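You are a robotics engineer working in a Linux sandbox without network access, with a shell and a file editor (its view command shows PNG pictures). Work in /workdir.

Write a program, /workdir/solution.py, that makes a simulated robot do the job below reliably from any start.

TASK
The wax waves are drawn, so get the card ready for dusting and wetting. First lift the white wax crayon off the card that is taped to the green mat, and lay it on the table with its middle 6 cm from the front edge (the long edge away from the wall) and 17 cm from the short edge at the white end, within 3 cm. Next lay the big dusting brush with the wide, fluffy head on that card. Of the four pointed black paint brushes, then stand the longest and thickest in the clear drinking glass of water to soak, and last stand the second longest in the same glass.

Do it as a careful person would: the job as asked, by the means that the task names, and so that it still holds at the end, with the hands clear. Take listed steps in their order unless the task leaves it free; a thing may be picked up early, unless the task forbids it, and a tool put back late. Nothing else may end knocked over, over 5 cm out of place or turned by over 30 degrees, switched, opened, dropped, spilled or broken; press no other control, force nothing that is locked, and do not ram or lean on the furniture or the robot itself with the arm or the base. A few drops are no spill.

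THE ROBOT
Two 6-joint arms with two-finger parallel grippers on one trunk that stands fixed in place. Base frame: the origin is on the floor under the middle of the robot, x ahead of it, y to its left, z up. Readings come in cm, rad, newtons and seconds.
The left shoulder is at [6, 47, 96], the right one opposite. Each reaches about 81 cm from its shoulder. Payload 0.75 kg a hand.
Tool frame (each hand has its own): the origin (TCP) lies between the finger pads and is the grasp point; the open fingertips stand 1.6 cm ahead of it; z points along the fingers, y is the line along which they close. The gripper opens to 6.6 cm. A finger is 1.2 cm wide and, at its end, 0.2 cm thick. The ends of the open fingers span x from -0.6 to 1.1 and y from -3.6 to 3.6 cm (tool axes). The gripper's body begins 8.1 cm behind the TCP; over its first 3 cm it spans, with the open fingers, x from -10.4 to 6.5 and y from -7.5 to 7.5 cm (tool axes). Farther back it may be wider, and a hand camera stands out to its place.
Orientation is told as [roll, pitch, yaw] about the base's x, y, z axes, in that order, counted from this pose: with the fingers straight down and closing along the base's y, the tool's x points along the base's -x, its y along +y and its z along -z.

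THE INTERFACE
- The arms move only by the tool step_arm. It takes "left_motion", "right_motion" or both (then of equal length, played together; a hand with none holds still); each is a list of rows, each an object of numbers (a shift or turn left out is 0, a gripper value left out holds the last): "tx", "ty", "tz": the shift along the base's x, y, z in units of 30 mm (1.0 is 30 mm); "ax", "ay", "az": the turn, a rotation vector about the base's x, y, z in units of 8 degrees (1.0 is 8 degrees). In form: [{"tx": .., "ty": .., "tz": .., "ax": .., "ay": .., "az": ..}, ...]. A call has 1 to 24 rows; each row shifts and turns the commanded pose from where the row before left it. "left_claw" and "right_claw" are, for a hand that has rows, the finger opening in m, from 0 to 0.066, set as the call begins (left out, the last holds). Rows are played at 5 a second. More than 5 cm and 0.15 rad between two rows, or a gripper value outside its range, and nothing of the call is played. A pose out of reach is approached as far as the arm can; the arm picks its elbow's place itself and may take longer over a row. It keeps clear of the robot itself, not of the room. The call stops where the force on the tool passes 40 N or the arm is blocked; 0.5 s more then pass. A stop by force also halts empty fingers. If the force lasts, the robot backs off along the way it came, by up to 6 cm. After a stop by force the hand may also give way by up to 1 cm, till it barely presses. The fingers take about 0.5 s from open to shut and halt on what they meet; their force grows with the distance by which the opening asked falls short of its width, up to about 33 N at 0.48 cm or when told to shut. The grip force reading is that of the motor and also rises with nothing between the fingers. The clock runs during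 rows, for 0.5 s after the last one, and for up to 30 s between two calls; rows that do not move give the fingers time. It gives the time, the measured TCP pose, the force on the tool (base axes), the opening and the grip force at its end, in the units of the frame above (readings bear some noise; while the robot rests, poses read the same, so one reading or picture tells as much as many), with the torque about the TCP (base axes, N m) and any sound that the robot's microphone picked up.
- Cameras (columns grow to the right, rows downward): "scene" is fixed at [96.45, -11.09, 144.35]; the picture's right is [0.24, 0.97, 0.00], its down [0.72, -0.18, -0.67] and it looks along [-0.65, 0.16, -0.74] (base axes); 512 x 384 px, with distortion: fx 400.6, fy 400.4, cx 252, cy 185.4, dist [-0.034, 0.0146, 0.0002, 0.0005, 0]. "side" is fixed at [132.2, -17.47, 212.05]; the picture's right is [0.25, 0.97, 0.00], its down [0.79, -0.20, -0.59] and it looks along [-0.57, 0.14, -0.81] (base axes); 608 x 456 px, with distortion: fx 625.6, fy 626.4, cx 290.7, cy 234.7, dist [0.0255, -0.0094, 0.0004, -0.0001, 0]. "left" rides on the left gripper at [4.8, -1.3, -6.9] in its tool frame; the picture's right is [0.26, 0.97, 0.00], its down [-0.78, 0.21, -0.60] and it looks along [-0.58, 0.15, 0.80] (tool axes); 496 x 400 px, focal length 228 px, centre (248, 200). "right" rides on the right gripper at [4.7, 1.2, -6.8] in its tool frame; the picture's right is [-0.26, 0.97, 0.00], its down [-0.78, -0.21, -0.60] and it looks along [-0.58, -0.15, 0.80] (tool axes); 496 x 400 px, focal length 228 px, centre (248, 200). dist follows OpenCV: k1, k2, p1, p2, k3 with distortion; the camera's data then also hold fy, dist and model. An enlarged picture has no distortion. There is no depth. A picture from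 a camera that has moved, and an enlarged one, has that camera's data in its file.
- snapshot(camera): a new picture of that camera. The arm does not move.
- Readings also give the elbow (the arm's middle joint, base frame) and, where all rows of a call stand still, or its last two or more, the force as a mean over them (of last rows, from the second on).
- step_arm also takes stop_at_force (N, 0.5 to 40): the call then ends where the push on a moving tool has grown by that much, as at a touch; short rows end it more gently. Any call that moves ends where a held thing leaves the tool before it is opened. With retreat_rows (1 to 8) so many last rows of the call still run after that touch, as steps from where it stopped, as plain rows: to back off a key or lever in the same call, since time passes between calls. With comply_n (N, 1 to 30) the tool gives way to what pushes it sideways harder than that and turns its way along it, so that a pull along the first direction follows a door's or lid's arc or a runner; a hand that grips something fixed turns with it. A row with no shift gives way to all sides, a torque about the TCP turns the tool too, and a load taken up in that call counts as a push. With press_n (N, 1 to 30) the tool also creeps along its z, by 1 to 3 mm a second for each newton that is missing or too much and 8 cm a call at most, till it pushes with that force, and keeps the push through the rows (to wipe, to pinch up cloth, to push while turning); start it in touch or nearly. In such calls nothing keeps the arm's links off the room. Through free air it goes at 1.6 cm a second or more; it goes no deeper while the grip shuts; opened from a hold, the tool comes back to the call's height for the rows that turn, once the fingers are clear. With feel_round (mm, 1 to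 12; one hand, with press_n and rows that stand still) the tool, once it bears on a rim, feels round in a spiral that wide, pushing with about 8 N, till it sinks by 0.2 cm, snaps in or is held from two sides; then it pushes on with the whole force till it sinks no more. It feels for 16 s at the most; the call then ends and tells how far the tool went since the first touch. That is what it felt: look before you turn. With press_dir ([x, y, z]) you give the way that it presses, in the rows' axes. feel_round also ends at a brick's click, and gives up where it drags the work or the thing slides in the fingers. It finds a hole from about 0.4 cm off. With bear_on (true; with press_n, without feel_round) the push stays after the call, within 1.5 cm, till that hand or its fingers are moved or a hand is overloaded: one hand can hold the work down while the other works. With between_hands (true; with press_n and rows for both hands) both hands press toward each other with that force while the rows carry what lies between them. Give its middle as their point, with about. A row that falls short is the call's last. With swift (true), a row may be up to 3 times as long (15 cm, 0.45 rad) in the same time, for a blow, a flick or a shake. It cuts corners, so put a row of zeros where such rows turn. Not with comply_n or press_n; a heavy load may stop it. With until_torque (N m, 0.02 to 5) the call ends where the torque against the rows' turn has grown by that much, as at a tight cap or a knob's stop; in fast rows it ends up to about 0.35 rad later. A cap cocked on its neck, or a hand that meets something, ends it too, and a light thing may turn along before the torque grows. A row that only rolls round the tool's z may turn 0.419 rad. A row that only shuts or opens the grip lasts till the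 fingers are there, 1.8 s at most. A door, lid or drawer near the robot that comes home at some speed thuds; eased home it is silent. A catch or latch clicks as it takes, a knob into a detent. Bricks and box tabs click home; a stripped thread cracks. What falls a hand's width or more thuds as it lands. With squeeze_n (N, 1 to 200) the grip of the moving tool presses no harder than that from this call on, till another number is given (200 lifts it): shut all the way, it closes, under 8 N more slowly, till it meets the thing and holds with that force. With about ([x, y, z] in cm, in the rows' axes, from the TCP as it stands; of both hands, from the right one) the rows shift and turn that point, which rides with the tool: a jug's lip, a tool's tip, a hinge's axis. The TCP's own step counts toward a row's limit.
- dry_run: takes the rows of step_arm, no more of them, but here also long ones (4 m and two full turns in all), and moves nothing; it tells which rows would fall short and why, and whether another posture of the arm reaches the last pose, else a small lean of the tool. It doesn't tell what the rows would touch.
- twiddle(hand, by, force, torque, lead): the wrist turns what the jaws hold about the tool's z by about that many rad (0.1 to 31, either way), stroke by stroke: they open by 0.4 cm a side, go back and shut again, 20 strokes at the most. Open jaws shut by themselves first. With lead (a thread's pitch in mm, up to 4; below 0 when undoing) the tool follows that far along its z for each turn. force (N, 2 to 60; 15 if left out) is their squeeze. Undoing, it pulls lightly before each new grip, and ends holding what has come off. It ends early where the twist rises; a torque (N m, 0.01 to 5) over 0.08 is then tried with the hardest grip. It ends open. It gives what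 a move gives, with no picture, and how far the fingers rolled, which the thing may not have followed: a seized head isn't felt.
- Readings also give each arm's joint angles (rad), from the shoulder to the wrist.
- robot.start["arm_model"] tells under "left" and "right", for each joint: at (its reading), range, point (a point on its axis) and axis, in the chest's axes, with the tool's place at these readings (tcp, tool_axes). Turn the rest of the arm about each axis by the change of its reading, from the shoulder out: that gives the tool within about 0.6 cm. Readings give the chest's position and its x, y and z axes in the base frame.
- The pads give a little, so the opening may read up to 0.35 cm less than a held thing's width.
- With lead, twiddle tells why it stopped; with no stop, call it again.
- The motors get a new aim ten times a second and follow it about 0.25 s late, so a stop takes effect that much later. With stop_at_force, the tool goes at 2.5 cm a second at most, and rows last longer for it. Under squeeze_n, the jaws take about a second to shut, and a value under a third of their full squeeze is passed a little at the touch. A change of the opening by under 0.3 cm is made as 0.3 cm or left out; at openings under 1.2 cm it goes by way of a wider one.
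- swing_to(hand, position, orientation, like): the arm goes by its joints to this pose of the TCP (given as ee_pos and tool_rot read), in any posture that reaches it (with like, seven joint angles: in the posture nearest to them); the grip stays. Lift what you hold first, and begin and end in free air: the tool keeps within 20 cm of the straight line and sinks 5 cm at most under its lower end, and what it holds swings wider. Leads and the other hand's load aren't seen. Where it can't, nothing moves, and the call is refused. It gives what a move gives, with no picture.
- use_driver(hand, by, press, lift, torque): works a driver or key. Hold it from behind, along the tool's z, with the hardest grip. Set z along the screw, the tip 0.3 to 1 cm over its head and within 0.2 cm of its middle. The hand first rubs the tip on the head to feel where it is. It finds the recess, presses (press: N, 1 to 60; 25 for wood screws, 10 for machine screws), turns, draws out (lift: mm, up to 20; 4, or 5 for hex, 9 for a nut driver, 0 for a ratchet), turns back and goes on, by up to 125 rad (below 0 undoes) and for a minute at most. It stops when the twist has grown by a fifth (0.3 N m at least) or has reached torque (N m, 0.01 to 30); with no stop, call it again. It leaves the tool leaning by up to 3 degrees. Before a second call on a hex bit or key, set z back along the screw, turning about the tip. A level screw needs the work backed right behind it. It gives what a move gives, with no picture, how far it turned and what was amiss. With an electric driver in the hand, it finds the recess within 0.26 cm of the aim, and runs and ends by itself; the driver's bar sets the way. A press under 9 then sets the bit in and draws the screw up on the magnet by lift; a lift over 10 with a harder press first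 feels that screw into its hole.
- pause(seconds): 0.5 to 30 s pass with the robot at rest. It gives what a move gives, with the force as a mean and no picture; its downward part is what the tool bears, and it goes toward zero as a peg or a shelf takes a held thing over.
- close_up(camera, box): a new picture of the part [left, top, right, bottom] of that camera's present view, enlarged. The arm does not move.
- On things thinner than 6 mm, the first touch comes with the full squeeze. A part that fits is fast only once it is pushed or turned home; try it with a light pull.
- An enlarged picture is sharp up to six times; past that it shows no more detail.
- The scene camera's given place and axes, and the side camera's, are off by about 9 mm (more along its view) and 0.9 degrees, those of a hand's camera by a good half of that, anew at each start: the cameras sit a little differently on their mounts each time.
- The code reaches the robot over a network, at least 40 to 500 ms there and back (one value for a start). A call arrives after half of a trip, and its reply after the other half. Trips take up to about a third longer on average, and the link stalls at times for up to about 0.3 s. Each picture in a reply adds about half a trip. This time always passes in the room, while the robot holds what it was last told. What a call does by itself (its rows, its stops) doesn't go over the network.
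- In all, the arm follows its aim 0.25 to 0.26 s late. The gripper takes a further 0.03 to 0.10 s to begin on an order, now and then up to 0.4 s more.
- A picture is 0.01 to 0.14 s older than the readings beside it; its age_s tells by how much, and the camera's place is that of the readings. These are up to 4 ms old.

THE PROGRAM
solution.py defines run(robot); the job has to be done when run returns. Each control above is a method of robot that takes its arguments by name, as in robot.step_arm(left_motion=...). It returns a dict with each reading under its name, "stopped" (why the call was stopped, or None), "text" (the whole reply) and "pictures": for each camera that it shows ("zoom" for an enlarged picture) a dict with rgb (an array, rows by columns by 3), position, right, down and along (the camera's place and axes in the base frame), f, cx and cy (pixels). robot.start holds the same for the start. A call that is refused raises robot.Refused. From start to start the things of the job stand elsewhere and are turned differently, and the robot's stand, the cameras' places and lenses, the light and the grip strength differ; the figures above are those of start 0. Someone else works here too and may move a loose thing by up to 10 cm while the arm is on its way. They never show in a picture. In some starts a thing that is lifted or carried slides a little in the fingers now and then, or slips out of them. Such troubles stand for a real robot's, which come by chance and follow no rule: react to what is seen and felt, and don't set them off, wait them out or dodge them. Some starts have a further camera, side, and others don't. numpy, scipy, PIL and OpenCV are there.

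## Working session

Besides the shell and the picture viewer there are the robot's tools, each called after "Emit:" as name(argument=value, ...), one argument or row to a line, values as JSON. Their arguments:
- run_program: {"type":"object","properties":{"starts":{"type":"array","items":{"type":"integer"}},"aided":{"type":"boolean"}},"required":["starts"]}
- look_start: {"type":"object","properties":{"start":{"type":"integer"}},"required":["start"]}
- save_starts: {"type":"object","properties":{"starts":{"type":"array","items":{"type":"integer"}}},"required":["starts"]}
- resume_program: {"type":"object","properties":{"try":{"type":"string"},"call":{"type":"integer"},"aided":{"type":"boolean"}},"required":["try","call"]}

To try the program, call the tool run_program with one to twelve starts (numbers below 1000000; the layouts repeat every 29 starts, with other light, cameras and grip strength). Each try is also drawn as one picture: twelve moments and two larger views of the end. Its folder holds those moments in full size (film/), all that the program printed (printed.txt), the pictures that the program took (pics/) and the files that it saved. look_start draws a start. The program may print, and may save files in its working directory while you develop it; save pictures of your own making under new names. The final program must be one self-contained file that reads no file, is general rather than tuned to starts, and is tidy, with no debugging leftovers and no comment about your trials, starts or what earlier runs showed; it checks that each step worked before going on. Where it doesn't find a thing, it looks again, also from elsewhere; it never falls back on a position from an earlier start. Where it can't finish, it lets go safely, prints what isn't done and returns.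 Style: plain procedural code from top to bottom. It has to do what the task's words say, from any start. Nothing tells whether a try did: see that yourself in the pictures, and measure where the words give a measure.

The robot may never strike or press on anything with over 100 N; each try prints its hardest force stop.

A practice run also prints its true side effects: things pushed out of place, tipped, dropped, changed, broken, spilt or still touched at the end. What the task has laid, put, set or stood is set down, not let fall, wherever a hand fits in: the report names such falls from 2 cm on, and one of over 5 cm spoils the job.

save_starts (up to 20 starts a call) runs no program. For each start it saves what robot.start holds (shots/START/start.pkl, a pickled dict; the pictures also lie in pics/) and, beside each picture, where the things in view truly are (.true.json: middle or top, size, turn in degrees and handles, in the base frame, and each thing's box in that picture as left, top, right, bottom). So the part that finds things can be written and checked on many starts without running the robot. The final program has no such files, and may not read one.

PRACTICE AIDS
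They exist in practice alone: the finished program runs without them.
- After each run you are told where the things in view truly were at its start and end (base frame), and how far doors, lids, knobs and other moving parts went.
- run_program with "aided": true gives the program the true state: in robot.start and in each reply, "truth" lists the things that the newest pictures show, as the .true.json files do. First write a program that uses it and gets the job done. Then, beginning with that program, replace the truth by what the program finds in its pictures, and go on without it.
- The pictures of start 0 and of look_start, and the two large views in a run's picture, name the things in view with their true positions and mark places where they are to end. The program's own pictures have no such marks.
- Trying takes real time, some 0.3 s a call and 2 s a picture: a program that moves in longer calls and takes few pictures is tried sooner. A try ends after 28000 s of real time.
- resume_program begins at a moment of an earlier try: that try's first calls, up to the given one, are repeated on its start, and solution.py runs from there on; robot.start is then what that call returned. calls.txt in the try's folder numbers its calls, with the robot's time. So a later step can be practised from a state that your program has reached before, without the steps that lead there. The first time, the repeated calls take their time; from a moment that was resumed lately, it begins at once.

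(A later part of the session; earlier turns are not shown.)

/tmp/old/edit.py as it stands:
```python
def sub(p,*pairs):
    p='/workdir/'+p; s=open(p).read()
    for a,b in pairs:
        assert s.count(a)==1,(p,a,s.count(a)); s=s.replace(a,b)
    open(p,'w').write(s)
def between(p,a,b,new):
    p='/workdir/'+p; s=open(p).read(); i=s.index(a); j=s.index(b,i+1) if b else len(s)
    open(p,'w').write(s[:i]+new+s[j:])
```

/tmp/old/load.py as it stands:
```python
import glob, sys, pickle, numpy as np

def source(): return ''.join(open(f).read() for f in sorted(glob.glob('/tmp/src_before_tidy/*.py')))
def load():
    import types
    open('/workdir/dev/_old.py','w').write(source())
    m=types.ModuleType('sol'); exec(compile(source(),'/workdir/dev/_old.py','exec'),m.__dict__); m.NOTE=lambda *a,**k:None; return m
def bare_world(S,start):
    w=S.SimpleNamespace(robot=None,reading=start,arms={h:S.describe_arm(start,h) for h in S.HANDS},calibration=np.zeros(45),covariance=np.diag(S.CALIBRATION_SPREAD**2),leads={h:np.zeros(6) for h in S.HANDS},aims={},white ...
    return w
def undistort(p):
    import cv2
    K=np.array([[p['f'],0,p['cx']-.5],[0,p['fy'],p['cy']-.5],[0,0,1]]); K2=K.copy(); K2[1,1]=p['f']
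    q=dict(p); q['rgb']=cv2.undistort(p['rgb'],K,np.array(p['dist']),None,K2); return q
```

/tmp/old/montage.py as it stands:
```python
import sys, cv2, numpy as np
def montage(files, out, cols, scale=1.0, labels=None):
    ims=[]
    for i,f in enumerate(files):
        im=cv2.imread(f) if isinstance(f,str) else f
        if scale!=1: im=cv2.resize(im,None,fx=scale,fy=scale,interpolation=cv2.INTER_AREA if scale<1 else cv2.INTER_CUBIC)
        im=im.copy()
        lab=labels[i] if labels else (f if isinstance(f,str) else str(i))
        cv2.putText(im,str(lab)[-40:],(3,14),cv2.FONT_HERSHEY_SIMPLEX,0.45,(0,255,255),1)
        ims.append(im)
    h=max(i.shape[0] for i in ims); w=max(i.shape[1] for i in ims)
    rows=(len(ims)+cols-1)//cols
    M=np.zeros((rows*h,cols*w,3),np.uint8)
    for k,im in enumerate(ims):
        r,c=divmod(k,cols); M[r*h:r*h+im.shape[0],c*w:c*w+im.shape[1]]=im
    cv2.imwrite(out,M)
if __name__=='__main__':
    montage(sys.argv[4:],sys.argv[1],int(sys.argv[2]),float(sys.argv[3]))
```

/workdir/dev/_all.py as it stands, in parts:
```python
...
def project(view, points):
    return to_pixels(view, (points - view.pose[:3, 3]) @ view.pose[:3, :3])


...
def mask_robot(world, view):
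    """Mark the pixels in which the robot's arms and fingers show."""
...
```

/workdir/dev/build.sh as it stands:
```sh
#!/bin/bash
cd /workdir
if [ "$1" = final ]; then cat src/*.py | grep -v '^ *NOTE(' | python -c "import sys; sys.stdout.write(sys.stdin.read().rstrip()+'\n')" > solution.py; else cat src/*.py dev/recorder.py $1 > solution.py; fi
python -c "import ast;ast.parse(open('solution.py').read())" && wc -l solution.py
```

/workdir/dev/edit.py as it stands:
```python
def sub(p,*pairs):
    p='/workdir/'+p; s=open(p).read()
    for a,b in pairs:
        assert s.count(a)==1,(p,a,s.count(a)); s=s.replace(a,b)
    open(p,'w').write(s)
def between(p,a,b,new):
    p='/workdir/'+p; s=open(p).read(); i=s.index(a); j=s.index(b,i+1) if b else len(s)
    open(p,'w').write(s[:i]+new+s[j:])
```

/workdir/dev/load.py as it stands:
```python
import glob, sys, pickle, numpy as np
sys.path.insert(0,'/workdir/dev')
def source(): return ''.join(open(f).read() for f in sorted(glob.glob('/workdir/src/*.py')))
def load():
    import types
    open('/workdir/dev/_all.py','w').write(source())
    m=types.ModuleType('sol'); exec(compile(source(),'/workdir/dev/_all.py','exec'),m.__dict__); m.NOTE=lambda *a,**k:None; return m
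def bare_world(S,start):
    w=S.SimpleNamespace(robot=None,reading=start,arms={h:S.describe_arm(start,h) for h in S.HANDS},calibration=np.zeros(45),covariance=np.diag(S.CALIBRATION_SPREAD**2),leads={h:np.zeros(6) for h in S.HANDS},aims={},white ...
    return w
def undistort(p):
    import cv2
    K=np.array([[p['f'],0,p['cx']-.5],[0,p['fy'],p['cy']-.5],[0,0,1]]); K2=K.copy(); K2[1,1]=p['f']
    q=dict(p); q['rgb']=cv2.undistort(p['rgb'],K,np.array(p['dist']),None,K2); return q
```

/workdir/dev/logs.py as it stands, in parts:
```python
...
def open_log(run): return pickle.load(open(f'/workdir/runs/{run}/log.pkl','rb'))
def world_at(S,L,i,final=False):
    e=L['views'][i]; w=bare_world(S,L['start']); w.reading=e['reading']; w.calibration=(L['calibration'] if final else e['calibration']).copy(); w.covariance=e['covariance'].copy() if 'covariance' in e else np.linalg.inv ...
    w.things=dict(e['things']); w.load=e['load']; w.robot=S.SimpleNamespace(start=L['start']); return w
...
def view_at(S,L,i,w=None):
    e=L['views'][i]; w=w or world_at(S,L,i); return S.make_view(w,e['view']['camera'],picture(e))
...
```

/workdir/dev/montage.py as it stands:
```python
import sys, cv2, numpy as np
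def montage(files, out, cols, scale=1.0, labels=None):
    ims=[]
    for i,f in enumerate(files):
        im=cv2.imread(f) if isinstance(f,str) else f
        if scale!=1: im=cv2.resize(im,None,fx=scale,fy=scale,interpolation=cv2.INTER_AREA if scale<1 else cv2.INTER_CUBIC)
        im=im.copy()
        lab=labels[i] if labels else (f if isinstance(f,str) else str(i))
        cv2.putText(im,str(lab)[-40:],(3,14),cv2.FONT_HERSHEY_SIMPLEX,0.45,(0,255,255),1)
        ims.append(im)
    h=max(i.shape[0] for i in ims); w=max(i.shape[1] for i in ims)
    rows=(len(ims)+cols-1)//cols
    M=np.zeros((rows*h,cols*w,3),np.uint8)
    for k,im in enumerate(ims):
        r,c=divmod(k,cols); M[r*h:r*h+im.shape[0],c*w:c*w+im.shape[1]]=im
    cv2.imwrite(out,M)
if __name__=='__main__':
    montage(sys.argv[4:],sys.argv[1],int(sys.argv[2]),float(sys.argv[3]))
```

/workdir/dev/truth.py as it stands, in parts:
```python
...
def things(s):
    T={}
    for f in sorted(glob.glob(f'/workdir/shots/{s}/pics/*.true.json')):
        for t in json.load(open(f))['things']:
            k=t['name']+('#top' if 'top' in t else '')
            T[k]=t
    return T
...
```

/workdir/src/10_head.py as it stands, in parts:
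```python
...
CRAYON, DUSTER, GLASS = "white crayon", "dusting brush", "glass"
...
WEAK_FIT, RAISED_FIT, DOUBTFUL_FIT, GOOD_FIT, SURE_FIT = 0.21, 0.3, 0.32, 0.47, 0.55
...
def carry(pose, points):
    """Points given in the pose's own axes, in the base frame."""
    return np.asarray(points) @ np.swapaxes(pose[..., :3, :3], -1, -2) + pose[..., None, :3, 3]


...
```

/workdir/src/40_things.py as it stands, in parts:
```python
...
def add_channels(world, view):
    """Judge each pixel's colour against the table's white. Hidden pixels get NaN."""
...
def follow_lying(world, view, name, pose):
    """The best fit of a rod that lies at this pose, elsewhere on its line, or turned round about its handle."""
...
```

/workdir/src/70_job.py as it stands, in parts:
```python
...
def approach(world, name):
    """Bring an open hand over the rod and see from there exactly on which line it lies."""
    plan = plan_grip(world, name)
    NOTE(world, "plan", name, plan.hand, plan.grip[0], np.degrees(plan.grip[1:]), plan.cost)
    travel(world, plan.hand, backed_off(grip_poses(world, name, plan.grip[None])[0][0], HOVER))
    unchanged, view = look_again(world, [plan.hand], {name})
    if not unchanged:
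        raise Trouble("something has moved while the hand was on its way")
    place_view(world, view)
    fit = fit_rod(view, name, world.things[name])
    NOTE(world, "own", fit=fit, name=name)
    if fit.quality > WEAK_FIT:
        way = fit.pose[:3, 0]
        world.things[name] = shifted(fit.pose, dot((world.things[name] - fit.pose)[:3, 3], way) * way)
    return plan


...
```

Emit:
run_program(
  starts=[112,113,114,115],
)

```text
start 112: the program ran to its end; ended at 335 s after 184 calls; force stops 0; side effects: none; picture: runs/030_start112/film.png
truly, at the start (base frame, cm): white wax crayon middle [37.9, -17.8, 76.7], turned 79.0 degrees; front of the craft table top [35.5, -55.0, 76.0], turned -90.0 degrees; soft dusting brush middle [34.0, -6.0, 77.0], turned 0.0 degrees; watercolour card middle [38.8, -18.9, 76.2], turned -90.0 degrees; thick paint brush middle [48.0, 2.9, 76.6], turned -90.0 degrees; brush glass top [32.7, 17.2, 77.2], turned 0.0 degrees; medium paint brush middle [30.5, 2.0, 76.4], turned -19.0 degrees; brush glass middle [32.7, 17.2, 80.6], turned 0.0 degrees; small craft mat middle [39.0, -19.0, 76.1], turned -90.0 degrees; left-edge tape strip middle [39.0, -13.5, 76.3], turned 180.0 degrees; bottom-edge tape strip middle [31.8, -18.9, 76.2], turned -90.0 degrees; right-edge tape strip middle [38.9, -24.4, 76.3], turned -180.0 degrees; top-edge tape strip middle [45.7, -18.9, 76.2], turned -90.0 degrees; practice card middle [61.0, -16.0, 76.0], turned -86.0 degrees; flat greeting card middle [59.0, -2.0, 76.0], turned -93.0 degrees; fine paint brush middle [62.2, -32.7, 76.3], turned 4.0 degrees
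truly, at the end (base frame, cm): white wax crayon middle [26.0, 1.3, 76.4], turned 160.0 degrees; front of the craft table top [35.5, -55.0, 76.0], turned -90.0 degrees; soft dusting brush middle [38.4, -19.0, 77.2], turned -1.0 degrees; watercolour card middle [39.5, -18.7, 76.2], turned -90.0 degrees; thick paint brush middle [34.3, 20.5, 86.2], turned -120.0 degrees; brush glass top [32.7, 17.2, 77.2], turned 0.0 degrees; medium paint brush middle [32.4, 14.1, 85.3], turned 105.0 degrees; brush glass middle [32.7, 17.2, 80.6], turned 0.0 degrees; bottom-edge tape strip middle [32.5, -18.6, 76.2], turned -90.0 degrees; right-edge tape strip middle [39.6, -24.1, 76.3], turned -180.0 degrees; small craft mat middle [39.7, -18.8, 76.1], turned -90.0 degrees
Done: lay the white crayon near the table's front edge.
Done: lay the dusting brush on the card.
Done: stand the longest paint brush in the glass.
Done: stand the second longest paint brush in the glass.
cpu 39.2 pictures 76 MB 412

start 113: the program ran to its end; ended at 295 s after 185 calls; force stops 0; side effects: none; picture: runs/030_start113/film.png
truly, at the start (base frame, cm): white wax crayon middle [37.9, -17.8, 76.7], turned 79.0 degrees; front of the craft table top [35.5, -55.0, 76.0], turned -90.0 degrees; soft dusting brush middle [34.0, -6.0, 77.0], turned 0.0 degrees; watercolour card middle [38.8, -18.9, 76.2], turned -90.0 degrees; thick paint brush middle [48.0, 2.9, 76.6], turned -90.0 degrees; brush glass top [34.9, 13.4, 77.2], turned -81.0 degrees; medium paint brush middle [36.1, 1.0, 76.4], turned 0.0 degrees; bottom-edge tape strip middle [31.8, -18.9, 76.2], turned -90.0 degrees; left-edge tape strip middle [39.0, -13.5, 76.3], turned 180.0 degrees; brush glass middle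 [34.9, 13.4, 80.6], turned -81.0 degrees; small craft mat middle [39.0, -19.0, 76.1], turned -90.0 degrees; right-edge tape strip middle [38.9, -24.4, 76.3], turned -180.0 degrees; top-edge tape strip middle [45.7, -18.9, 76.2], turned -90.0 degrees; practice card middle [61.0, -16.0, 76.0], turned -86.0 degrees; flat greeting card middle [59.0, -2.0, 76.0], turned -93.0 degrees; fine paint brush middle [62.2, -32.7, 76.3], turned 4.0 degrees
truly, at the end (base frame, cm): white wax crayon middle [29.3, 4.2, 76.4], turned 0.0 degrees; front of the craft table top [35.5, -55.0, 76.0], turned -90.0 degrees; soft dusting brush middle [38.3, -18.8, 77.2], turned -1.0 degrees; watercolour card middle [39.6, -19.1, 76.2], turned -90.0 degrees; thick paint brush middle [35.9, 16.9, 86.1], turned -106.0 degrees; brush glass top [34.9, 13.4, 77.2], turned -81.0 degrees; medium paint brush middle [34.9, 10.3, 85.2], turned 107.0 degrees; brush glass middle [34.9, 13.4, 80.6], turned -81.0 degrees; bottom-edge tape strip middle [32.7, -19.0, 76.2], turned -90.0 degrees; right-edge tape strip middle [39.8, -24.5, 76.3], turned -179.0 degrees; small craft mat middle [39.8, -19.1, 76.1], turned -90.0 degrees
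Done: lay the white crayon near the table's front edge.
Done: lay the dusting brush on the card.
Done: stand the longest paint brush in the glass.
Done: stand the second longest paint brush in the glass.
cpu 31.4 pictures 76 MB 408

start 114: the program ran to its end; ended at 384 s after 227 calls; force stops 0; side effects: none; picture: runs/030_start114/film.png
truly, at the start (base frame, cm): white wax crayon middle [37.9, -17.8, 76.7], turned 79.0 degrees; front of the craft table top [35.5, -55.0, 76.0], turned -90.0 degrees; soft dusting brush middle [29.1, -7.2, 77.0], turned -7.0 degrees; watercolour card middle [38.8, -18.9, 76.2], turned -90.0 degrees; thick paint brush middle [48.7, 4.1, 76.6], turned 87.0 degrees; brush glass top [28.8, 16.4, 77.2], turned -175.0 degrees; medium paint brush middle [35.1, 2.2, 76.4], turned 23.0 degrees; brush glass middle [28.8, 16.4, 80.6], turned -175.0 degrees; right-edge tape strip middle [38.9, -24.4, 76.3], turned -180.0 degrees; small craft mat middle [39.0, -19.0, 76.1], turned -90.0 degrees; bottom-edge tape strip middle [31.8, -18.9, 76.2], turned -90.0 degrees; left-edge tape strip middle [39.0, -13.5, 76.3], turned 180.0 degrees; top-edge tape strip middle [45.7, -18.9, 76.2], turned -90.0 degrees; practice card middle [61.0, -16.0, 76.0], turned -86.0 degrees; flat greeting card middle [59.0, -2.0, 76.0], turned -93.0 degrees; fine paint brush middle [62.2, -32.7, 76.3], turned 4.0 degrees
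truly, at the end (base frame, cm): white wax crayon middle [28.6, 3.4, 76.4], turned 29.0 degrees; front of the craft table top [35.5, -55.0, 76.0], turned -90.0 degrees; soft dusting brush middle [41.2, -19.1, 77.2], turned 180.0 degrees; watercolour card middle [39.7, -19.1, 76.2], turned -90.0 degrees; thick paint brush middle [25.1, 16.0, 86.2], turned 14.0 degrees; brush glass top [28.8, 16.4, 77.2], turned -175.0 degrees; medium paint brush middle [26.0, 15.0, 85.3], turned 7.0 degrees; brush glass middle [28.8, 16.4, 80.6], turned -175.0 degrees; right-edge tape strip middle [39.8, -24.6, 76.3], turned -180.0 degrees; bottom-edge tape strip middle [32.8, -19.0, 76.2], turned -90.0 degrees; small craft mat middle [39.9, -19.2, 76.1], turned -90.0 degrees; top-edge tape strip middle [46.7, -19.2, 76.2], turned -90.0 degrees; left-edge tape strip middle [39.9, -13.7, 76.3], turned 180.0 degrees
Trying again, as something has moved while the hand was on its way.
Done: lay the white crayon near the table's front edge.
Done: lay the dusting brush on the card.
Done: stand the longest paint brush in the glass.
Done: stand the second longest paint brush in the glass.
cpu 46.2 pictures 98 MB 397

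start 115: the program ran to its end; ended at 428 s after 242 calls; force stops 0; side effects: none; picture: runs/030_start115/film.png
truly, at the start (base frame, cm): white wax crayon middle [60.6, -7.0, 76.7], turned 124.0 degrees; front of the craft table top [85.2, -35.0, 76.0], turned -45.0 degrees; soft dusting brush middle [53.2, -0.2, 77.0], turned -127.0 degrees; watercolour card middle [62.0, -7.2, 76.2], turned -45.0 degrees; thick paint brush middle [49.8, 20.2, 76.6], turned -45.0 degrees; brush glass top [39.5, 14.4, 77.2], turned 101.0 degrees; medium paint brush middle [47.3, 2.6, 76.4], turned 49.0 degrees; brush glass middle [39.5, 14.4, 80.6], turned 101.0 degrees; flat greeting card middle [64.3, 19.1, 76.0], turned -48.0 degrees; bottom-edge tape strip middle [57.1, -12.0, 76.2], turned -45.0 degrees; left-edge tape strip middle [58.3, -3.2, 76.3], turned -135.0 degrees; small craft mat middle [62.2, -7.1, 76.1], turned -45.0 degrees; hello stamp middle [70.0, 38.9, 77.3], turned -57.0 degrees; right-edge tape strip middle [66.0, -10.9, 76.3], turned -134.0 degrees; top-edge tape strip middle [66.9, -2.3, 76.2], turned -45.0 degrees
truly, at the end (base frame, cm): white wax crayon middle [37.8, 1.4, 76.4], turned 89.0 degrees; soft dusting brush middle [62.7, -6.7, 77.2], turned -122.0 degrees; watercolour card middle [61.8, -7.2, 76.2], turned -45.0 degrees; thick paint brush middle [41.4, 17.5, 86.2], turned -124.0 degrees; brush glass top [39.5, 14.4, 77.2], turned 101.0 degrees; medium paint brush middle [40.2, 11.3, 85.3], turned 126.0 degrees; brush glass middle [39.5, 14.4, 80.6], turned 101.0 degrees
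   call 156 STOPPED stopped in row 6 (right hand): the held thing left the tool; the commanded pose is now the measured one
Trying again, as the right hand was stopped (stopped in row 6 (right hand): the held thing left the tool; the commanded pose is now the measured one).
Done: lay the white crayon near the table's front edge.
Done: lay the dusting brush on the card.
Done: stand the longest paint brush in the glass.
Done: stand the second longest paint brush in the glass.
cpu 68.7 pictures 104 MB 536
```

```bash
cd /workdir && export OPENBLAS_NUM_THREADS=1; sed -i 's/^truth={.*/truth={112:(26.0,1.3),113:(29.3,4.2),114:(28.6,3.4),115:(37.8,1.4)}/' dev/t50.py && python dev/t50.py; for s in 112 114 115; do echo "== $s"; cut -c1-170 runs/030_start$s/notes.txt | grep -v "^      " | grep -v "mat 0.0" | head -90; done; cat dev/show.py
```

```text
112 true [ 1.7 -2. ] 2.62 | believed [   1.75   -0.73 -109.83] [   2.1    -1.27 -109.69] [   1.65   -1.49 -109.33] ... [   2.16   -1.5  -111.34]
113 true [-1.2  1.3] 1.77 | believed [ -1.52   0.61 -90.35] [ -1.09   0.62 -89.64] ... [ -1.09   0.62 -89.64]
114 true [-0.4  0.6] 0.72 | believed [  0.16  -0.05 -60.86] ... [  0.16  -0.05 -60.86]
115 true [-1.26 -0.28] 1.29 | believed [ -0.51  -0.68 -45.81] [ -0.78  -0.81 -45.41] [ -0.62  -0.33 -45.64] ... [ -0.86  -0.75 -46.01]
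== 112
[17 v6 48s]   calibrate right 29 48 6.28
[20 v7 57s]   calibrate right 36 48 2.9
[28 v12 68s]   search scene glass q 1.03 shown 1.00 at [32.92 17.03 75.76] way [1. 0. 0.]
[29 v13 68s]   search scene dusting brush q 0.90 shown 1.00 at [34.08 -6.17 76.76] way [ 1.   -0.01  0.05]
[30 v14 68s]   search scene longest paint  q 0.67 shown 1.00 at [48.64  2.65 76.31] way [-0. -1.  0.]
[31 v15 68s]   search scene second longest q 0.84 shown 1.00 at [30.69  1.89 76.18] way [ 0.94 -0.34  0.01]
[32 v16 68s]   search scene white crayon q 0.99 shown 1.00 at [ 38.07 -19.15  76.38] way [0.19 0.98 0.  ]
[32 v16 68s] round set()
[32 v16 68s] plan white crayon right 0.0 [0. 0. 0.] 0.0
[36 v18 86s] own white crayon q 0.80 shown 1.00 at [ 38.11 -18.61  76.44] way [0.18 0.98 0.  ]
[46 v20 99s] shut right off [0.17 0.12 0.23] 0.73 0.8 23.8
[55 v24 114s] release white crayon q 0.00 shown 0.00 at [27.57  1.   76.54] way [-0.94  0.34  0.  ]
[63 v27 125s]   follow scene white crayon q 0.49 shown 1.00 at [26.86  1.22 76.27] way [-0.92  0.39  0.  ]
[63 v27 125s] round set()
[63 v27 125s] plan dusting brush right -0.5 [ 10.   0. 180.] 0.09
[66 v29 131s]   follow scene white crayon q 0.36 shown 1.00 at [26.81  1.18 76.27] way [-0.92  0.39  0.  ]
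[66 v29 131s]   search scene white crayon none
[66 v29 131s]   search right white crayon none
[66 v29 131s] own dusting brush q 1.00 shown 0.76 at [34.19 -6.32 76.85] way [ 1.   -0.    0.05]
[71 v31 138s]   follow scene white crayon q 0.36 shown 1.00 at [26.81  1.16 76.27] way [-0.92  0.4  -0.  ]
[71 v31 138s]   search scene white crayon none
[71 v31 138s]   search right white crayon none
[76 v31 149s] shut right off [-0.02  0.21  0.31] 1.75 1.9 24.6
[79 v32 154s] mat 0.78 0.92
[80 v33 154s]   follow scene white crayon q 0.44 shown 1.00 at [26.89  1.17 76.27] way [-0.93  0.37 -0.  ]
[84 v35 159s]   follow scene white crayon q 0.44 shown 1.00 at [26.84  1.16 76.28] way [-0.92  0.39 -0.  ]
[84 v35 159s]   search scene white crayon none
[84 v35 159s]   search right white crayon none
[85 v35 164s] release dusting brush q 0.00 shown 0.00 at [ 38.23 -19.44  77.39] way [ 1.   -0.01  0.05]
[93 v38 175s]   follow scene white crayon q 0.47 shown 1.00 at [26.83  1.16 76.29] way [-0.92  0.4  -0.  ]
[93 v38 175s] round set()
[93 v38 175s] plan longest paint brush left -2.5 [ 20.   8. 180.] 1.63
[96 v40 182s] own longest paint  q 0.71 shown 0.86 at [48.66  2.52 76.42] way [ 0.01 -1.    0.  ]
[106 v42 196s] shut left off [ 0.16 -0.06  0.48] 0.98 1.04 24.2
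[112 v45 206s]   follow scene white crayon q 0.46 shown 1.00 at [26.86  1.15 76.28] way [-0.92  0.4  -0.  ]
[114 v47 206s] hold 0.25 -0.03 1.56 longest paint  q 0.00 shown 0.00 at [36.23 21.63 98.54] way [-0.26 -0.4  -0.88]
[114 v47 206s] assumed longest paint  q 0.00 shown 0.00 at [36.22 21.69 98.8 ] way [-0.28 -0.41 -0.87]
[119 v50 213s]   follow scene white crayon q 0.48 shown 1.00 at [26.83  1.14 76.28] way [-0.92  0.39 -0.  ]
[123 v53 217s]   follow scene white crayon q 0.46 shown 1.00 at [26.82  1.08 76.28] way [-0.91  0.41 -0.  ]
[124 v53 221s] release longest paint  q 0.00 shown 0.00 at [34.71 19.78 87.07] way [-0.25 -0.43 -0.87]
[134 v56 238s]   follow scene white crayon q 0.46 shown 1.00 at [26.82  1.15 76.28] way [-0.92  0.39 -0.  ]
[136 v57 243s]   standing left longest paint  q 0.62 shown 1.00 at [34.64 20.24 85.95] way [-0.26 -0.54 -0.8 ]
[137 v57 248s] round set()
[137 v57 248s] plan second longest paint brush left -2.0 [  0.  -8. 180.] 1.54
[142 v59 262s]   follow scene white crayon q 0.44 shown 1.00 at [26.93  1.11 76.28] way [-0.93  0.37 -0.  ]
[142 v59 262s] own second longest q 0.98 shown 0.85 at [31.94  1.38 76.29] way [ 0.94 -0.33  0.01]
[147 v61 268s]   follow scene second longest q 0.49 shown 0.50 at [30.9   1.82 76.28] way [ 0.94 -0.35  0.01]
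[147 v61 268s] changed set() ['glass', 'second longest paint brush', 'white crayon', 'dusting brush', 'longest paint brush'] [0.01 1.68 0.   0.   0.01 0.  ]
[152 v61 276s] shut left off [ 0.07 -0.04  0.29] 0.73 0.77 23.4
[159 v64 290s]   follow scene white crayon q 0.44 shown 1.00 at [26.95  1.1  76.28] way [-0.93  0.37 -0.  ]
[161 v66 290s] hold 0.25 0.0 1.66 second longest q 0.00 shown 0.00 at [32.91 11.53 97.59] way [-0.14  0.45 -0.88]
[161 v66 290s] assumed second longest q 0.00 shown 0.00 at [32.95 11.42 97.81] way [-0.14  0.45 -0.88]
[166 v69 297s]   follow scene white crayon q 0.47 shown 1.00 at [26.85  1.06 76.28] way [-0.91  0.41  0.  ]
[170 v72 301s]   calibrate left 56 72 0.79
[170 v72 301s]   follow scene white crayon q 0.44 shown 1.00 at [26.87  1.11 76.28] way [-0.92  0.39  0.  ]
[171 v72 305s] release second longest q 0.00 shown 0.00 at [32.5  14.24 86.35] way [-0.11  0.42 -0.9 ]
[181 v75 323s]   follow scene white crayon q 0.43 shown 1.00 at [26.93  1.12 76.27] way [-0.93  0.37  0.  ]
[183 v76 330s]   standing left longest paint  q 0.48 shown 1.00 at [34.87 20.11 85.98] way [-0.22 -0.56 -0.8 ]
[183 v76 330s]   standing left second longest q 0.42 shown 1.00 at [33.66 13.91 84.88] way [-0.11  0.6  -0.79]
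[184 v76 334s] round set()
Done: lay the white crayon near the table's front edge.
Done: lay the dusting brush on the card.
Done: stand the longest paint brush in the glass.
Done: stand the second longest paint brush in the glass.
cpu 39.2 pictures 76 MB 412
== 114
[29 v12 68s]   search scene glass q 0.93 shown 0.98 at [27.64 16.39 75.72] way [1. 0. 0.]
[30 v13 68s]   search scene dusting brush q 0.90 shown 1.00 at [28.51 -7.12 76.74] way [ 0.99 -0.1   0.05]
[31 v14 68s]   search scene longest paint  q 0.72 shown 1.00 at [48.49  4.15 76.27] way [0.03 1.   0.  ]
[32 v15 68s]   rival second longest third longest  0.95 0.83
[32 v15 68s]   search scene second longest q 0.95 shown 1.00 at [34.34  2.12 76.14] way [0.92 0.4  0.01]
[33 v16 68s]   search scene white crayon q 0.99 shown 1.00 at [ 37.55 -18.67  76.34] way [-0.17 -0.99  0.  ]
[33 v16 68s] round set()
[33 v16 68s] plan white crayon right 0.0 [-10.   0. 180.] 0.14
[37 v18 82s] own white crayon q 0.72 shown 1.00 at [ 37.61 -18.04  76.36] way [-0.17 -0.99 -0.  ]
[47 v20 94s] shut right off [0.24 0.3  0.25] 0.75 0.8 26.2
[50 v21 100s] mat 0.75 1.0
[56 v24 106s] release white crayon q 0.00 shown 0.00 at [27.39  2.93 76.45] way [-0.87 -0.5   0.  ]
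[64 v27 116s] round set()
[64 v27 116s] plan dusting brush right -0.5 [-10.   0. 180.] 0.09
[67 v29 121s] own dusting brush q 0.79 shown 0.76 at [29.45 -7.18 76.81] way [ 0.99 -0.11  0.05]
[72 v31 126s] changed set() ['glass', 'dusting brush', 'longest paint brush', 'second longest paint brush', 'white crayon'] [0.1  1.35 0.04 0.01 0.   0.  ]
[77 v31 133s] shut right off [0.04 0.13 0.26] 1.76 1.9 19.7
[87 v35 150s] release dusting brush q 0.00 shown 0.00 at [ 41.51 -18.72  77.21] way [-1.   -0.01  0.04]
[95 v38 161s] round set()
[95 v38 161s] plan longest paint brush right -4.0 [ 20.  -8. 180.] 3.0
[99 v40 171s]   follow scene longest paint  q 0.36 shown 0.74 at [47.48  4.32 76.33] way [0.08 1.   0.  ]
[100 v41 171s]   search scene longest paint  q 0.74 shown 1.00 at [47.8   9.67 76.33] way [ 0.05  1.   -0.  ]
[100 v41 171s] changed set() ['glass', 'longest paint brush', 'second longest paint brush', 'white crayon', 'dusting brush'] [0.03 5.61 0.03 0.05 0.12 0.  ]
Trying again, as something has moved while the hand was on its way.
[104 v44 176s] round set()
[104 v44 176s] plan longest paint brush left -2.5 [-10.  -8.   0.] 1.18
[107 v46 182s] own longest paint  q 0.83 shown 0.77 at [47.51 10.15 76.31] way [0.05 1.   0.  ]
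[117 v48 194s] shut left off [ 0.29 -0.22  0.31] 0.97 1.04 20.6
[125 v53 204s] hold 0.5 -0.03 1.74 longest paint  q 0.00 shown 0.00 at [23.18 13.49 98.79] way [ 0.42  0.27 -0.87]
[125 v53 204s] assumed longest paint  q 0.00 shown 0.00 at [22.94 13.31 99.2 ] way [ 0.41  0.24 -0.88]
[135 v59 215s] release longest paint  q 0.00 shown 0.00 at [24.78 15.83 86.95] way [ 0.48  0.13 -0.87]
[146 v63 231s]   standing left longest paint  q 0.54 shown 1.00 at [24.32 16.2  85.94] way [ 0.59  0.09 -0.8 ]
[147 v63 234s] round set()
[147 v63 234s] plan second longest paint brush right -2.0 [20.  0.  0.] 0.61
[151 v65 243s] own second longest q 0.86 shown 1.00 at [35.12  2.5  76.18] way [0.92 0.4  0.01]
[161 v67 256s] shut right off [0.16 0.26 0.23] 0.72 0.77 25.4
[169 v72 265s] hold 0.0 0.03 1.25 second longest q 0.00 shown 0.00 at [23.94 14.31 96.79] way [ 0.41  0.09 -0.91]
[169 v72 265s] assumed second longest q 0.00 shown 0.00 at [23.97 14.26 96.8 ] way [ 0.42  0.06 -0.9 ]
[179 v78 276s] release second longest q 0.00 shown 0.00 at [25.73 14.46 86.21] way [ 0.42  0.11 -0.9 ]
[191 v82 296s]   standing left longest paint  q 0.53 shown 1.00 at [24.3  16.28 85.94] way [ 0.59  0.09 -0.8 ]
[191 v82 296s]   standing left second longest q 0.00 shown 1.00 at [26.65 19.11 84.83] way [ 0.27 -0.55 -0.79]
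[196 v85 304s]   refused scene second longest q 0.74 shown 0.91 at [ 58.12 -27.65  76.17] way [-1.   -0.02  0.01]
[196 v85 304s]   search scene second longest none
[196 v85 304s]   search left second longest none
[199 v86 314s]   standing left longest paint  q 0.47 shown 1.00 at [24.28 16.26 85.94] way [ 0.59  0.09 -0.8 ]
[199 v86 314s]   standing left second longest q 0.00 shown 1.00 at [26.62 19.09 84.83] way [ 0.27 -0.55 -0.79]
[204 v89 324s]   refused scene second longest q 0.74 shown 0.91 at [ 57.95 -27.67  76.16] way [-1.   -0.02  0.01]
[204 v89 324s]   search scene second longest none
[204 v89 324s]   search right second longest none
[207 v90 334s]   standing left longest paint  q 0.00 shown 1.00 at [26.36 19.67 85.91] way [ 0.26 -0.54 -0.8 ]
[207 v90 334s]   standing left second longest q 0.00 shown 1.00 at [26.65 19.08 84.83] way [ 0.27 -0.55 -0.79]
[212 v93 341s]   refused scene second longest q 0.74 shown 0.91 at [ 58.01 -27.66  76.15] way [-1.   -0.02  0.01]
[212 v93 341s]   search scene second longest none
[212 v93 341s]   search left second longest none
[217 v94 360s]   calibrate left 127 132 27.35
[217 v94 360s]   standing left longest paint  q 0.53 shown 1.00 at [24.34 15.87 85.91] way [ 0.6   0.08 -0.8 ]
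[217 v94 360s]   standing left second longest q 0.06 shown 1.00 at [25.83 18.84 85.29] way [ 0.52 -0.18 -0.84]
[223 v97 372s]   refused scene second longest q 0.74 shown 0.91 at [ 58.21 -27.68  76.15] way [-1.   -0.02  0.01]
[223 v97 372s]   search scene second longest none
[223 v97 372s]   search right second longest none
[226 v98 380s]   standing left longest paint  q 0.58 shown 1.00 at [24.38 15.58 85.91] way [ 0.59  0.12 -0.8 ]
[226 v98 380s]   standing left second longest q 0.55 shown 1.00 at [25.12 15.11 84.95] way [ 0.59  0.08 -0.8 ]
[227 v98 384s] round set()
Done: lay the white crayon near the table's front edge.
Done: lay the dusting brush on the card.
Done: stand the longest paint brush in the glass.
Done: stand the second longest paint brush in the glass.
cpu 46.2 pictures 98 MB 397
== 115
[17 v6 47s]   calibrate right 35 48 0.58
[32 v12 79s]   search scene glass q 0.82 shown 1.00 at [39.27 14.77 75.84] way [1. 0. 0.]
[33 v13 79s]   search scene dusting brush q 0.96 shown 1.00 at [53.17  0.35 76.83] way [-0.62 -0.79  0.05]
[34 v14 79s]   search scene longest paint  q 0.87 shown 1.00 at [49.83 20.7  76.39] way [ 0.72 -0.7  -0.  ]
[35 v15 79s]   search scene second longest q 0.97 shown 1.00 at [47.17  3.1  76.26] way [0.66 0.75 0.01]
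[36 v16 79s]   search scene white crayon q 1.01 shown 1.00 at [60.84 -6.75 76.46] way [ 0.57 -0.82  0.  ]
[36 v16 79s] round set()
[36 v16 79s] plan white crayon right 1.0 [ 0. 26.  0.] 8.07
[40 v18 93s] own white crayon q 0.90 shown 1.00 at [60.99 -7.18 76.46] way [ 0.57 -0.82  0.  ]
[49 v20 104s] shut right off [0.33 0.17 0.25] 0.76 0.8 21.1
[58 v24 116s] release white crayon q 0.00 shown 0.00 at [37.86  1.07 76.32] way [-0. -1. -0.]
[66 v27 129s] round set()
[66 v27 129s] plan dusting brush right 0.8 [-36.  -8.   0.] 4.87
[69 v29 134s] own dusting brush q 0.99 shown 0.71 at [52.98  0.23 76.88] way [-0.6  -0.8   0.05]
[79 v31 147s] shut right off [0.18 0.14 0.32] 1.82 1.76 19.9
[88 v35 159s] release dusting brush q 0.00 shown 0.00 at [63.28 -5.42 77.54] way [-0.57 -0.82  0.04]
[96 v38 170s] round set()
[96 v38 170s] plan longest paint brush left -2.5 [10. -8.  0.] 0.47
[100 v40 181s] own longest paint  q 0.82 shown 0.80 at [49.78 20.77 76.43] way [ 0.72 -0.7   0.  ]
[110 v42 194s] shut left off [ 0.16 -0.02  0.19] 0.99 1.04 18.2
[118 v47 205s] hold 1.0 0.0 1.53 longest paint  q 0.00 shown 0.00 at [42.01 19.4  97.75] way [-0.29 -0.43 -0.85]
[118 v47 205s] assumed longest paint  q 0.00 shown 0.00 at [42.31 19.83 98.61] way [-0.29 -0.43 -0.85]
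[128 v53 217s] release longest paint  q 0.00 shown 0.00 at [40.55 17.95 86.89] way [-0.25 -0.42 -0.87]
[139 v57 232s]   standing left longest paint  q 0.68 shown 1.00 at [41.12 17.87 86.03] way [-0.34 -0.5  -0.8 ]
[140 v57 236s] round set()
[140 v57 236s] plan second longest paint brush right -3.5 [28.  0.  0.] 1.93
[144 v59 245s] own second longest q 0.81 shown 1.00 at [47.52  3.28 76.31] way [0.66 0.75 0.01]
[154 v61 258s] shut right off [0.1  0.1  0.23] 0.65 0.68 26.6
   call 156 STOPPED stopped in row 6 (right hand): the held thing left the tool; the commanded pose is now the measured one
Trying again, as the right hand was stopped (stopped in row 6 (right hand): the held thing left the tool; the commanded pose is now the measured one).
[161 v64 268s]   follow scene white crayon q -0.26 shown 1.00 at [37.84  1.01 76.31] way [ 0.05 -1.   -0.  ]
[161 v64 268s]   follow left white crayon q 0.01 shown 1.00 at [37.54  5.24 76.31] way [ 0.03 -1.    0.  ]
[161 v64 268s]   follow right white crayon q -0.16 shown 1.00 at [37.82  6.21 76.31] way [ 0.02  1.   -0.  ]
[162 v65 268s]   refused scene second longest q 0.49 shown 1.00 at [40.5   0.08 76.31] way [0.82 0.57 0.01]
[162 v65 268s]   search scene second longest none
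[162 v65 268s]   search scene white crayon none
[163 v66 268s]   refused left second longest q 0.55 shown 1.00 at [39.93 -1.1  76.3 ] way [0.76 0.65 0.01]
[164 v67 268s]   refused left second longest q 0.50 shown 1.00 at [48.54 13.2  76.31] way [-0.99 -0.12  0.01]
[165 v68 268s]   refused left second longest q 0.35 shown 1.00 at [54.78 14.   76.31] way [0.99 0.13 0.01]
[165 v68 268s]   search left second longest none
[166 v69 268s]   refused left white crayon q 0.21 shown 1.00 at [33.11 -4.51 76.31] way [ 0.01  1.   -0.  ]
[166 v69 268s]   search left white crayon none
[167 v70 268s]   rival second longest third longest  0.65 0.63
[167 v70 268s]   search right second longest q 0.65 shown 1.00 at [40.91  0.42 76.31] way [0.83 0.56 0.01]
[168 v71 268s]   refused right white crayon q 0.11 shown 1.00 at [92.96  9.   76.31] way [-0.97  0.26 -0.  ]
[168 v71 268s]   search right white crayon none
[170 v72 282s]   standing left longest paint  q 0.73 shown 1.00 at [41.3  17.81 86.06] way [-0.3  -0.52 -0.8 ]
[175 v74 296s]   follow scene second longest q 0.51 shown 1.00 at [40.32  0.02 76.31] way [0.82 0.57 0.01]
[175 v74 296s]   follow left second longest q 0.54 shown 1.00 at [40.53 -0.12 76.31] way [0.79 0.61 0.01]
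[175 v74 296s]   follow scene white crayon q -0.14 shown 1.00 at [37.87  1.09 76.31] way [ 0.06 -1.   -0.  ]
[175 v74 296s]   follow left white crayon q -0.51 shown 1.00 at [37.9   0.88 76.31] way [ 0.05 -1.    0.  ]
[176 v75 296s]   refused scene second longest q 0.48 shown 1.00 at [40.27 -0.06 76.31] way [0.82 0.57 0.01]
[176 v75 296s]   search scene second longest none
[176 v75 296s]   search scene white crayon none
[176 v75 296s]   search left second longest none
[176 v75 296s]   search left white crayon none
[180 v77 308s]   follow scene white crayon q -0.16 shown 1.00 at [37.93  1.07 76.31] way [ 0.05 -1.   -0.  ]
[180 v77 308s]   follow right white crayon q -0.38 shown 1.00 at [37.9   1.02 76.31] way [ 0.04 -1.   -0.  ]
[180 v77 308s]   search scene white crayon none
[180 v77 308s]   search right white crayon none
[184 v79 320s]   follow scene second longest q 0.51 shown 1.00 at [40.32  0.03 76.31] way [0.82 0.57 0.01]
[184 v79 320s]   follow scene white crayon q -0.08 shown 1.00 at [37.86  1.09 76.31] way [ 0.05 -1.    0.  ]
[185 v80 320s]   refused scene second longest q 0.52 shown 1.00 at [40.48  0.08 76.32] way [0.82 0.57 0.01]
[185 v80 320s]   search scene second longest none
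[185 v80 320s]   search scene white crayon none
[185 v80 320s]   search left second longest none
[185 v80 320s]   search left white crayon none
[190 v82 335s]   follow scene second longest q 0.54 shown 1.00 at [40.32  0.02 76.32] way [0.82 0.57 0.01]
[190 v82 335s]   follow scene white crayon q -0.12 shown 1.00 at [37.93  1.06 76.32] way [ 0.05 -1.    0.  ]
[190 v82 335s]   follow right white crayon q -0.42 shown 1.00 at [38.05  1.13 76.32] way [ 0.09 -1.   -0.  ]
[190 v82 335s]   search scene white crayon none
[190 v82 335s]   search right white crayon none
[195 v84 351s]   follow scene second longest q 0.50 shown 1.00 at [40.31  0.02 76.32] way [0.82 0.57 0.01]
[195 v84 351s]   follow scene white crayon q -0.13 shown 1.00 at [37.87  1.07 76.32] way [ 0.06 -1.    0.  ]
[196 v85 351s]   refused scene second longest q 0.52 shown 1.00 at [40.47  0.08 76.32] way [0.82 0.57 0.01]
[196 v85 351s]   search scene second longest none
[196 v85 351s]   search scene white crayon none
[196 v85 351s]   search left second longest none
[196 v85 351s]   search left white crayon none
[197 v85 360s] round {'white crayon'}
[197 v85 360s] plan second longest paint brush right -6.5 [10.  0.  0.] 2.21
[201 v87 366s]   follow scene second longest q 0.55 shown 1.00 at [40.4   0.05 76.33] way [0.83 0.56 0.01]
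[201 v87 366s]   follow scene white crayon q -0.20 shown 1.00 at [37.64  5.95 76.32] way [-0.01  1.   -0.  ]
[201 v87 366s]   search scene white crayon none
[201 v87 366s]   search right white crayon none
[201 v87 366s] own second longest q 0.61 shown 1.00 at [40.79 -0.12 76.33] way [0.79 0.61 0.01]
[206 v89 375s]   follow scene white crayon q -0.11 shown 1.00 at [37.7   6.03 76.32] way [-0.01  1.    0.  ]
[206 v89 375s]   search scene white crayon none
[206 v89 375s]   search right white crayon none
[211 v89 384s] shut right off [0.03 0.25 0.17] 0.34 0.51 28.9
"""show.py run i j ...: montage of logged views with the believed things drawn"""
from logs import *
S=load(); L=open_log(sys.argv[1]); ims=[]; labs=[]
plain='-p' in sys.argv
for i in [int(a) for a in sys.argv[2:] if not a.startswith('-p')]:
    e=L['views'][i]; w=world_at(S,L,i); v=view_at(S,L,i,w); v.pose=e['view']['pose']; S.mask_robot(w,v); im=bgr(v,not plain)
    if not plain:
        T=dict(w.things)
        if w.load: T[w.load.name]=S.tool_pose(w,w.load.hand)@w.load.hold
        for n,P in T.items():
            pts=S.heading(np.linspace(0,6.28,16))*3.85+[0,0,9.1] if n=='glass' else np.outer(np.linspace(-.5,.5,5),[S.length(n),0,0])
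            dots(S,im,v,S.carry(P,pts))
    ims.append(im); labs.append(f"{i} {v.camera}")
n=len(ims); montage(ims,'dev/m1.png',min(n,3) if n!=4 else 2,1.0 if n>2 else 1.4,labs)
```

```bash
cd /workdir && export OPENBLAS_NUM_THREADS=1; cat dev/logs.py; cat > dev/t51.py <<'E'
"""rectified strips of the crayon as the working hand sees it before the grasp"""
from logs import *
import glob
S=load(); rows=[]
for run in sorted(glob.glob('runs/02[789]_start*')+glob.glob('runs/030_start*')):
    L=open_log(run); strips=[]
    for i,e in enumerate(L['views']):
        if e['load'] is not None: break
        if S.CRAYON in e['things'] and e['view']['camera']!='scene':
            w=world_at(S,L,i); v=view_at(S,L,i,w); v.pose=e['view']['pose']; S.mask_robot(w,v); S.add_channels(w,v)
            f=S.follow_lying(w,v,S.CRAYON,w.things[S.CRAYON]); P=f.pose
            a,b=np.meshgrid(np.arange(-6.5,6.5,0.03),np.arange(-1.2,1.2,0.03))
            if P[1,0]<0: a=-a; b=-b
            px=S.project(v,S.carry(P,np.stack([a,b,0*a],-1).reshape(-1,3))).reshape(a.shape+(2,)).astype(np.float32)-0.5
            im=cv2.remap(v.rgb,px[...,0],px[...,1],cv2.INTER_CUBIC)
            strips.append(np.clip(im/np.percentile(im,90)*230,0,255).astype(np.uint8)[...,::-1])
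    rows.append(np.hstack(strips[:2]))
cv2.imwrite('dev/m1.png',np.vstack(rows))
E
python dev/t51.py
```

```text
from load import *
import cv2, truth as TR
from montage import montage
np.set_printoptions(suppress=True,linewidth=200,precision=2)
NAMES={'white wax crayon':'white crayon','soft dusting brush':'dusting brush','thick paint brush':'longest paint brush','medium paint brush':'second longest paint brush','brush glass':'glass','thin paint brush':'third longest paint brush'}
def open_log(run): return pickle.load(open(f'/workdir/runs/{run}/log.pkl','rb'))
def world_at(S,L,i,final=False):
    e=L['views'][i]; w=bare_world(S,L['start']); w.reading=e['reading']; w.calibration=(L['calibration'] if final else e['calibration']).copy(); w.covariance=e['covariance'].copy() if 'covariance' in e else np.linalg.inv(e['certainty'])
    w.things=dict(e['things']); w.load=e['load']; w.robot=S.SimpleNamespace(start=L['start']); return w
def picture(e):
    v=e['view']; G=v['given']
    return dict(rgb=cv2.imdecode(v['png'],1),right=G[:3,0],down=G[:3,1],along=G[:3,2],position=G[:3,3],f=v['focal'],cx=v['centre'][0],cy=v['centre'][1])
def view_at(S,L,i,w=None):
    e=L['views'][i]; w=w or world_at(S,L,i); return S.make_view(w,e['view']['camera'],picture(e))
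def true_table(L):
    t=[t for t in L['start']['truth'] if t['name'] in ('small craft mat','watercolour card')][0]
    A=abs(t['yaw']+90)<5; a=np.radians(-90 if A else -45); c=(22,20,76) if A else (22.63,8.485,76)
    T=np.eye(4); T[:2,:2]=[[np.cos(a),-np.sin(a)],[np.sin(a),np.cos(a)]]; T[:3,3]=c; return T
def true_pose(S,t):
    yaw=np.radians(t['yaw']); return S.frame(S.turn_about(2,yaw),np.array(t['centre'],float))
def to_mine(S,L,w): return S.table_frame(w.calibration)@np.linalg.inv(true_table(L))
def bgr(v,hidden=True):
    im=v.rgb[...,::-1].astype(np.uint8).copy()
    if hidden:
        c=cv2.findContours(v.hidden.astype(np.uint8),cv2.RETR_LIST,cv2.CHAIN_APPROX_NONE)[0]; cv2.drawContours(im,c,-1,(255,0,255),1)
    return im
def dots(S,im,v,pts,col=(0,0,255),r=1):
    for p in S.project(v,np.asarray(pts).reshape(-1,3)):
        if np.all(np.abs(p)<5000): cv2.circle(im,(int(p[0]),int(p[1])),r,col,-1)Traceback (most recent call last):
  File "/workdir/dev/t51.py", line 6, in <module>
    L=open_log(run); strips=[]
  File "/workdir/dev/logs.py", line 6, in open_log
    def open_log(run): return pickle.load(open(f'/workdir/runs/{run}/log.pkl','rb'))
                                          ~~~~^^^^^^^^^^^^^^^^^^^^^^^^^^^^^^^^^^^^^
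FileNotFoundError: [Errno 2] No such file or directory: '/workdir/runs/runs/027_start100/log.pkl'
```

```bash
cd /workdir && export OPENBLAS_NUM_THREADS=1; sed -i "s/L=open_log(run);/L=open_log(run[5:]);/" dev/t51.py; python dev/t51.py
```

```text
(no output)
```

View /workdir/dev/m1.png

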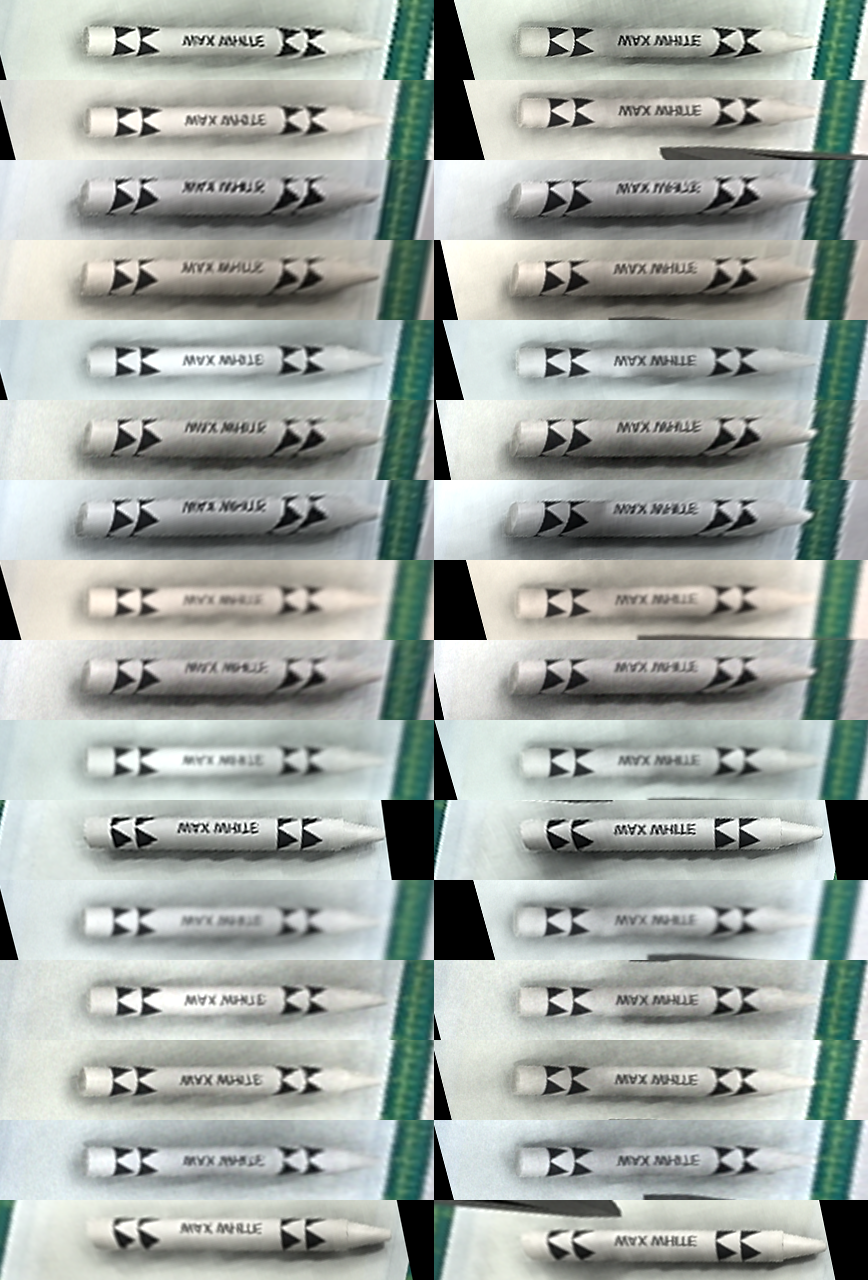

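```bash
cd /workdir && python - <<'E'
import sys; sys.path.insert(0,'dev')
from edit import *
sub('src/70_job.py',("""    if fit.quality > WEAK_FIT:
        way = fit.pose[:3, 0]
""","""    if name == CRAYON and fit.quality > SURE_FIT:
        world.things[name] = fit.pose
    elif fit.quality > WEAK_FIT:  # a brush's ends hardly show from here, so its place on the line is kept
        way = fit.pose[:3, 0]
"""),('"""Bring an open hand over the rod and see from there exactly on which line it lies."""','"""Bring an open hand over the rod and see from there exactly where it lies."""'))
E
dev/build.sh
```

```text
1808 solution.py
```

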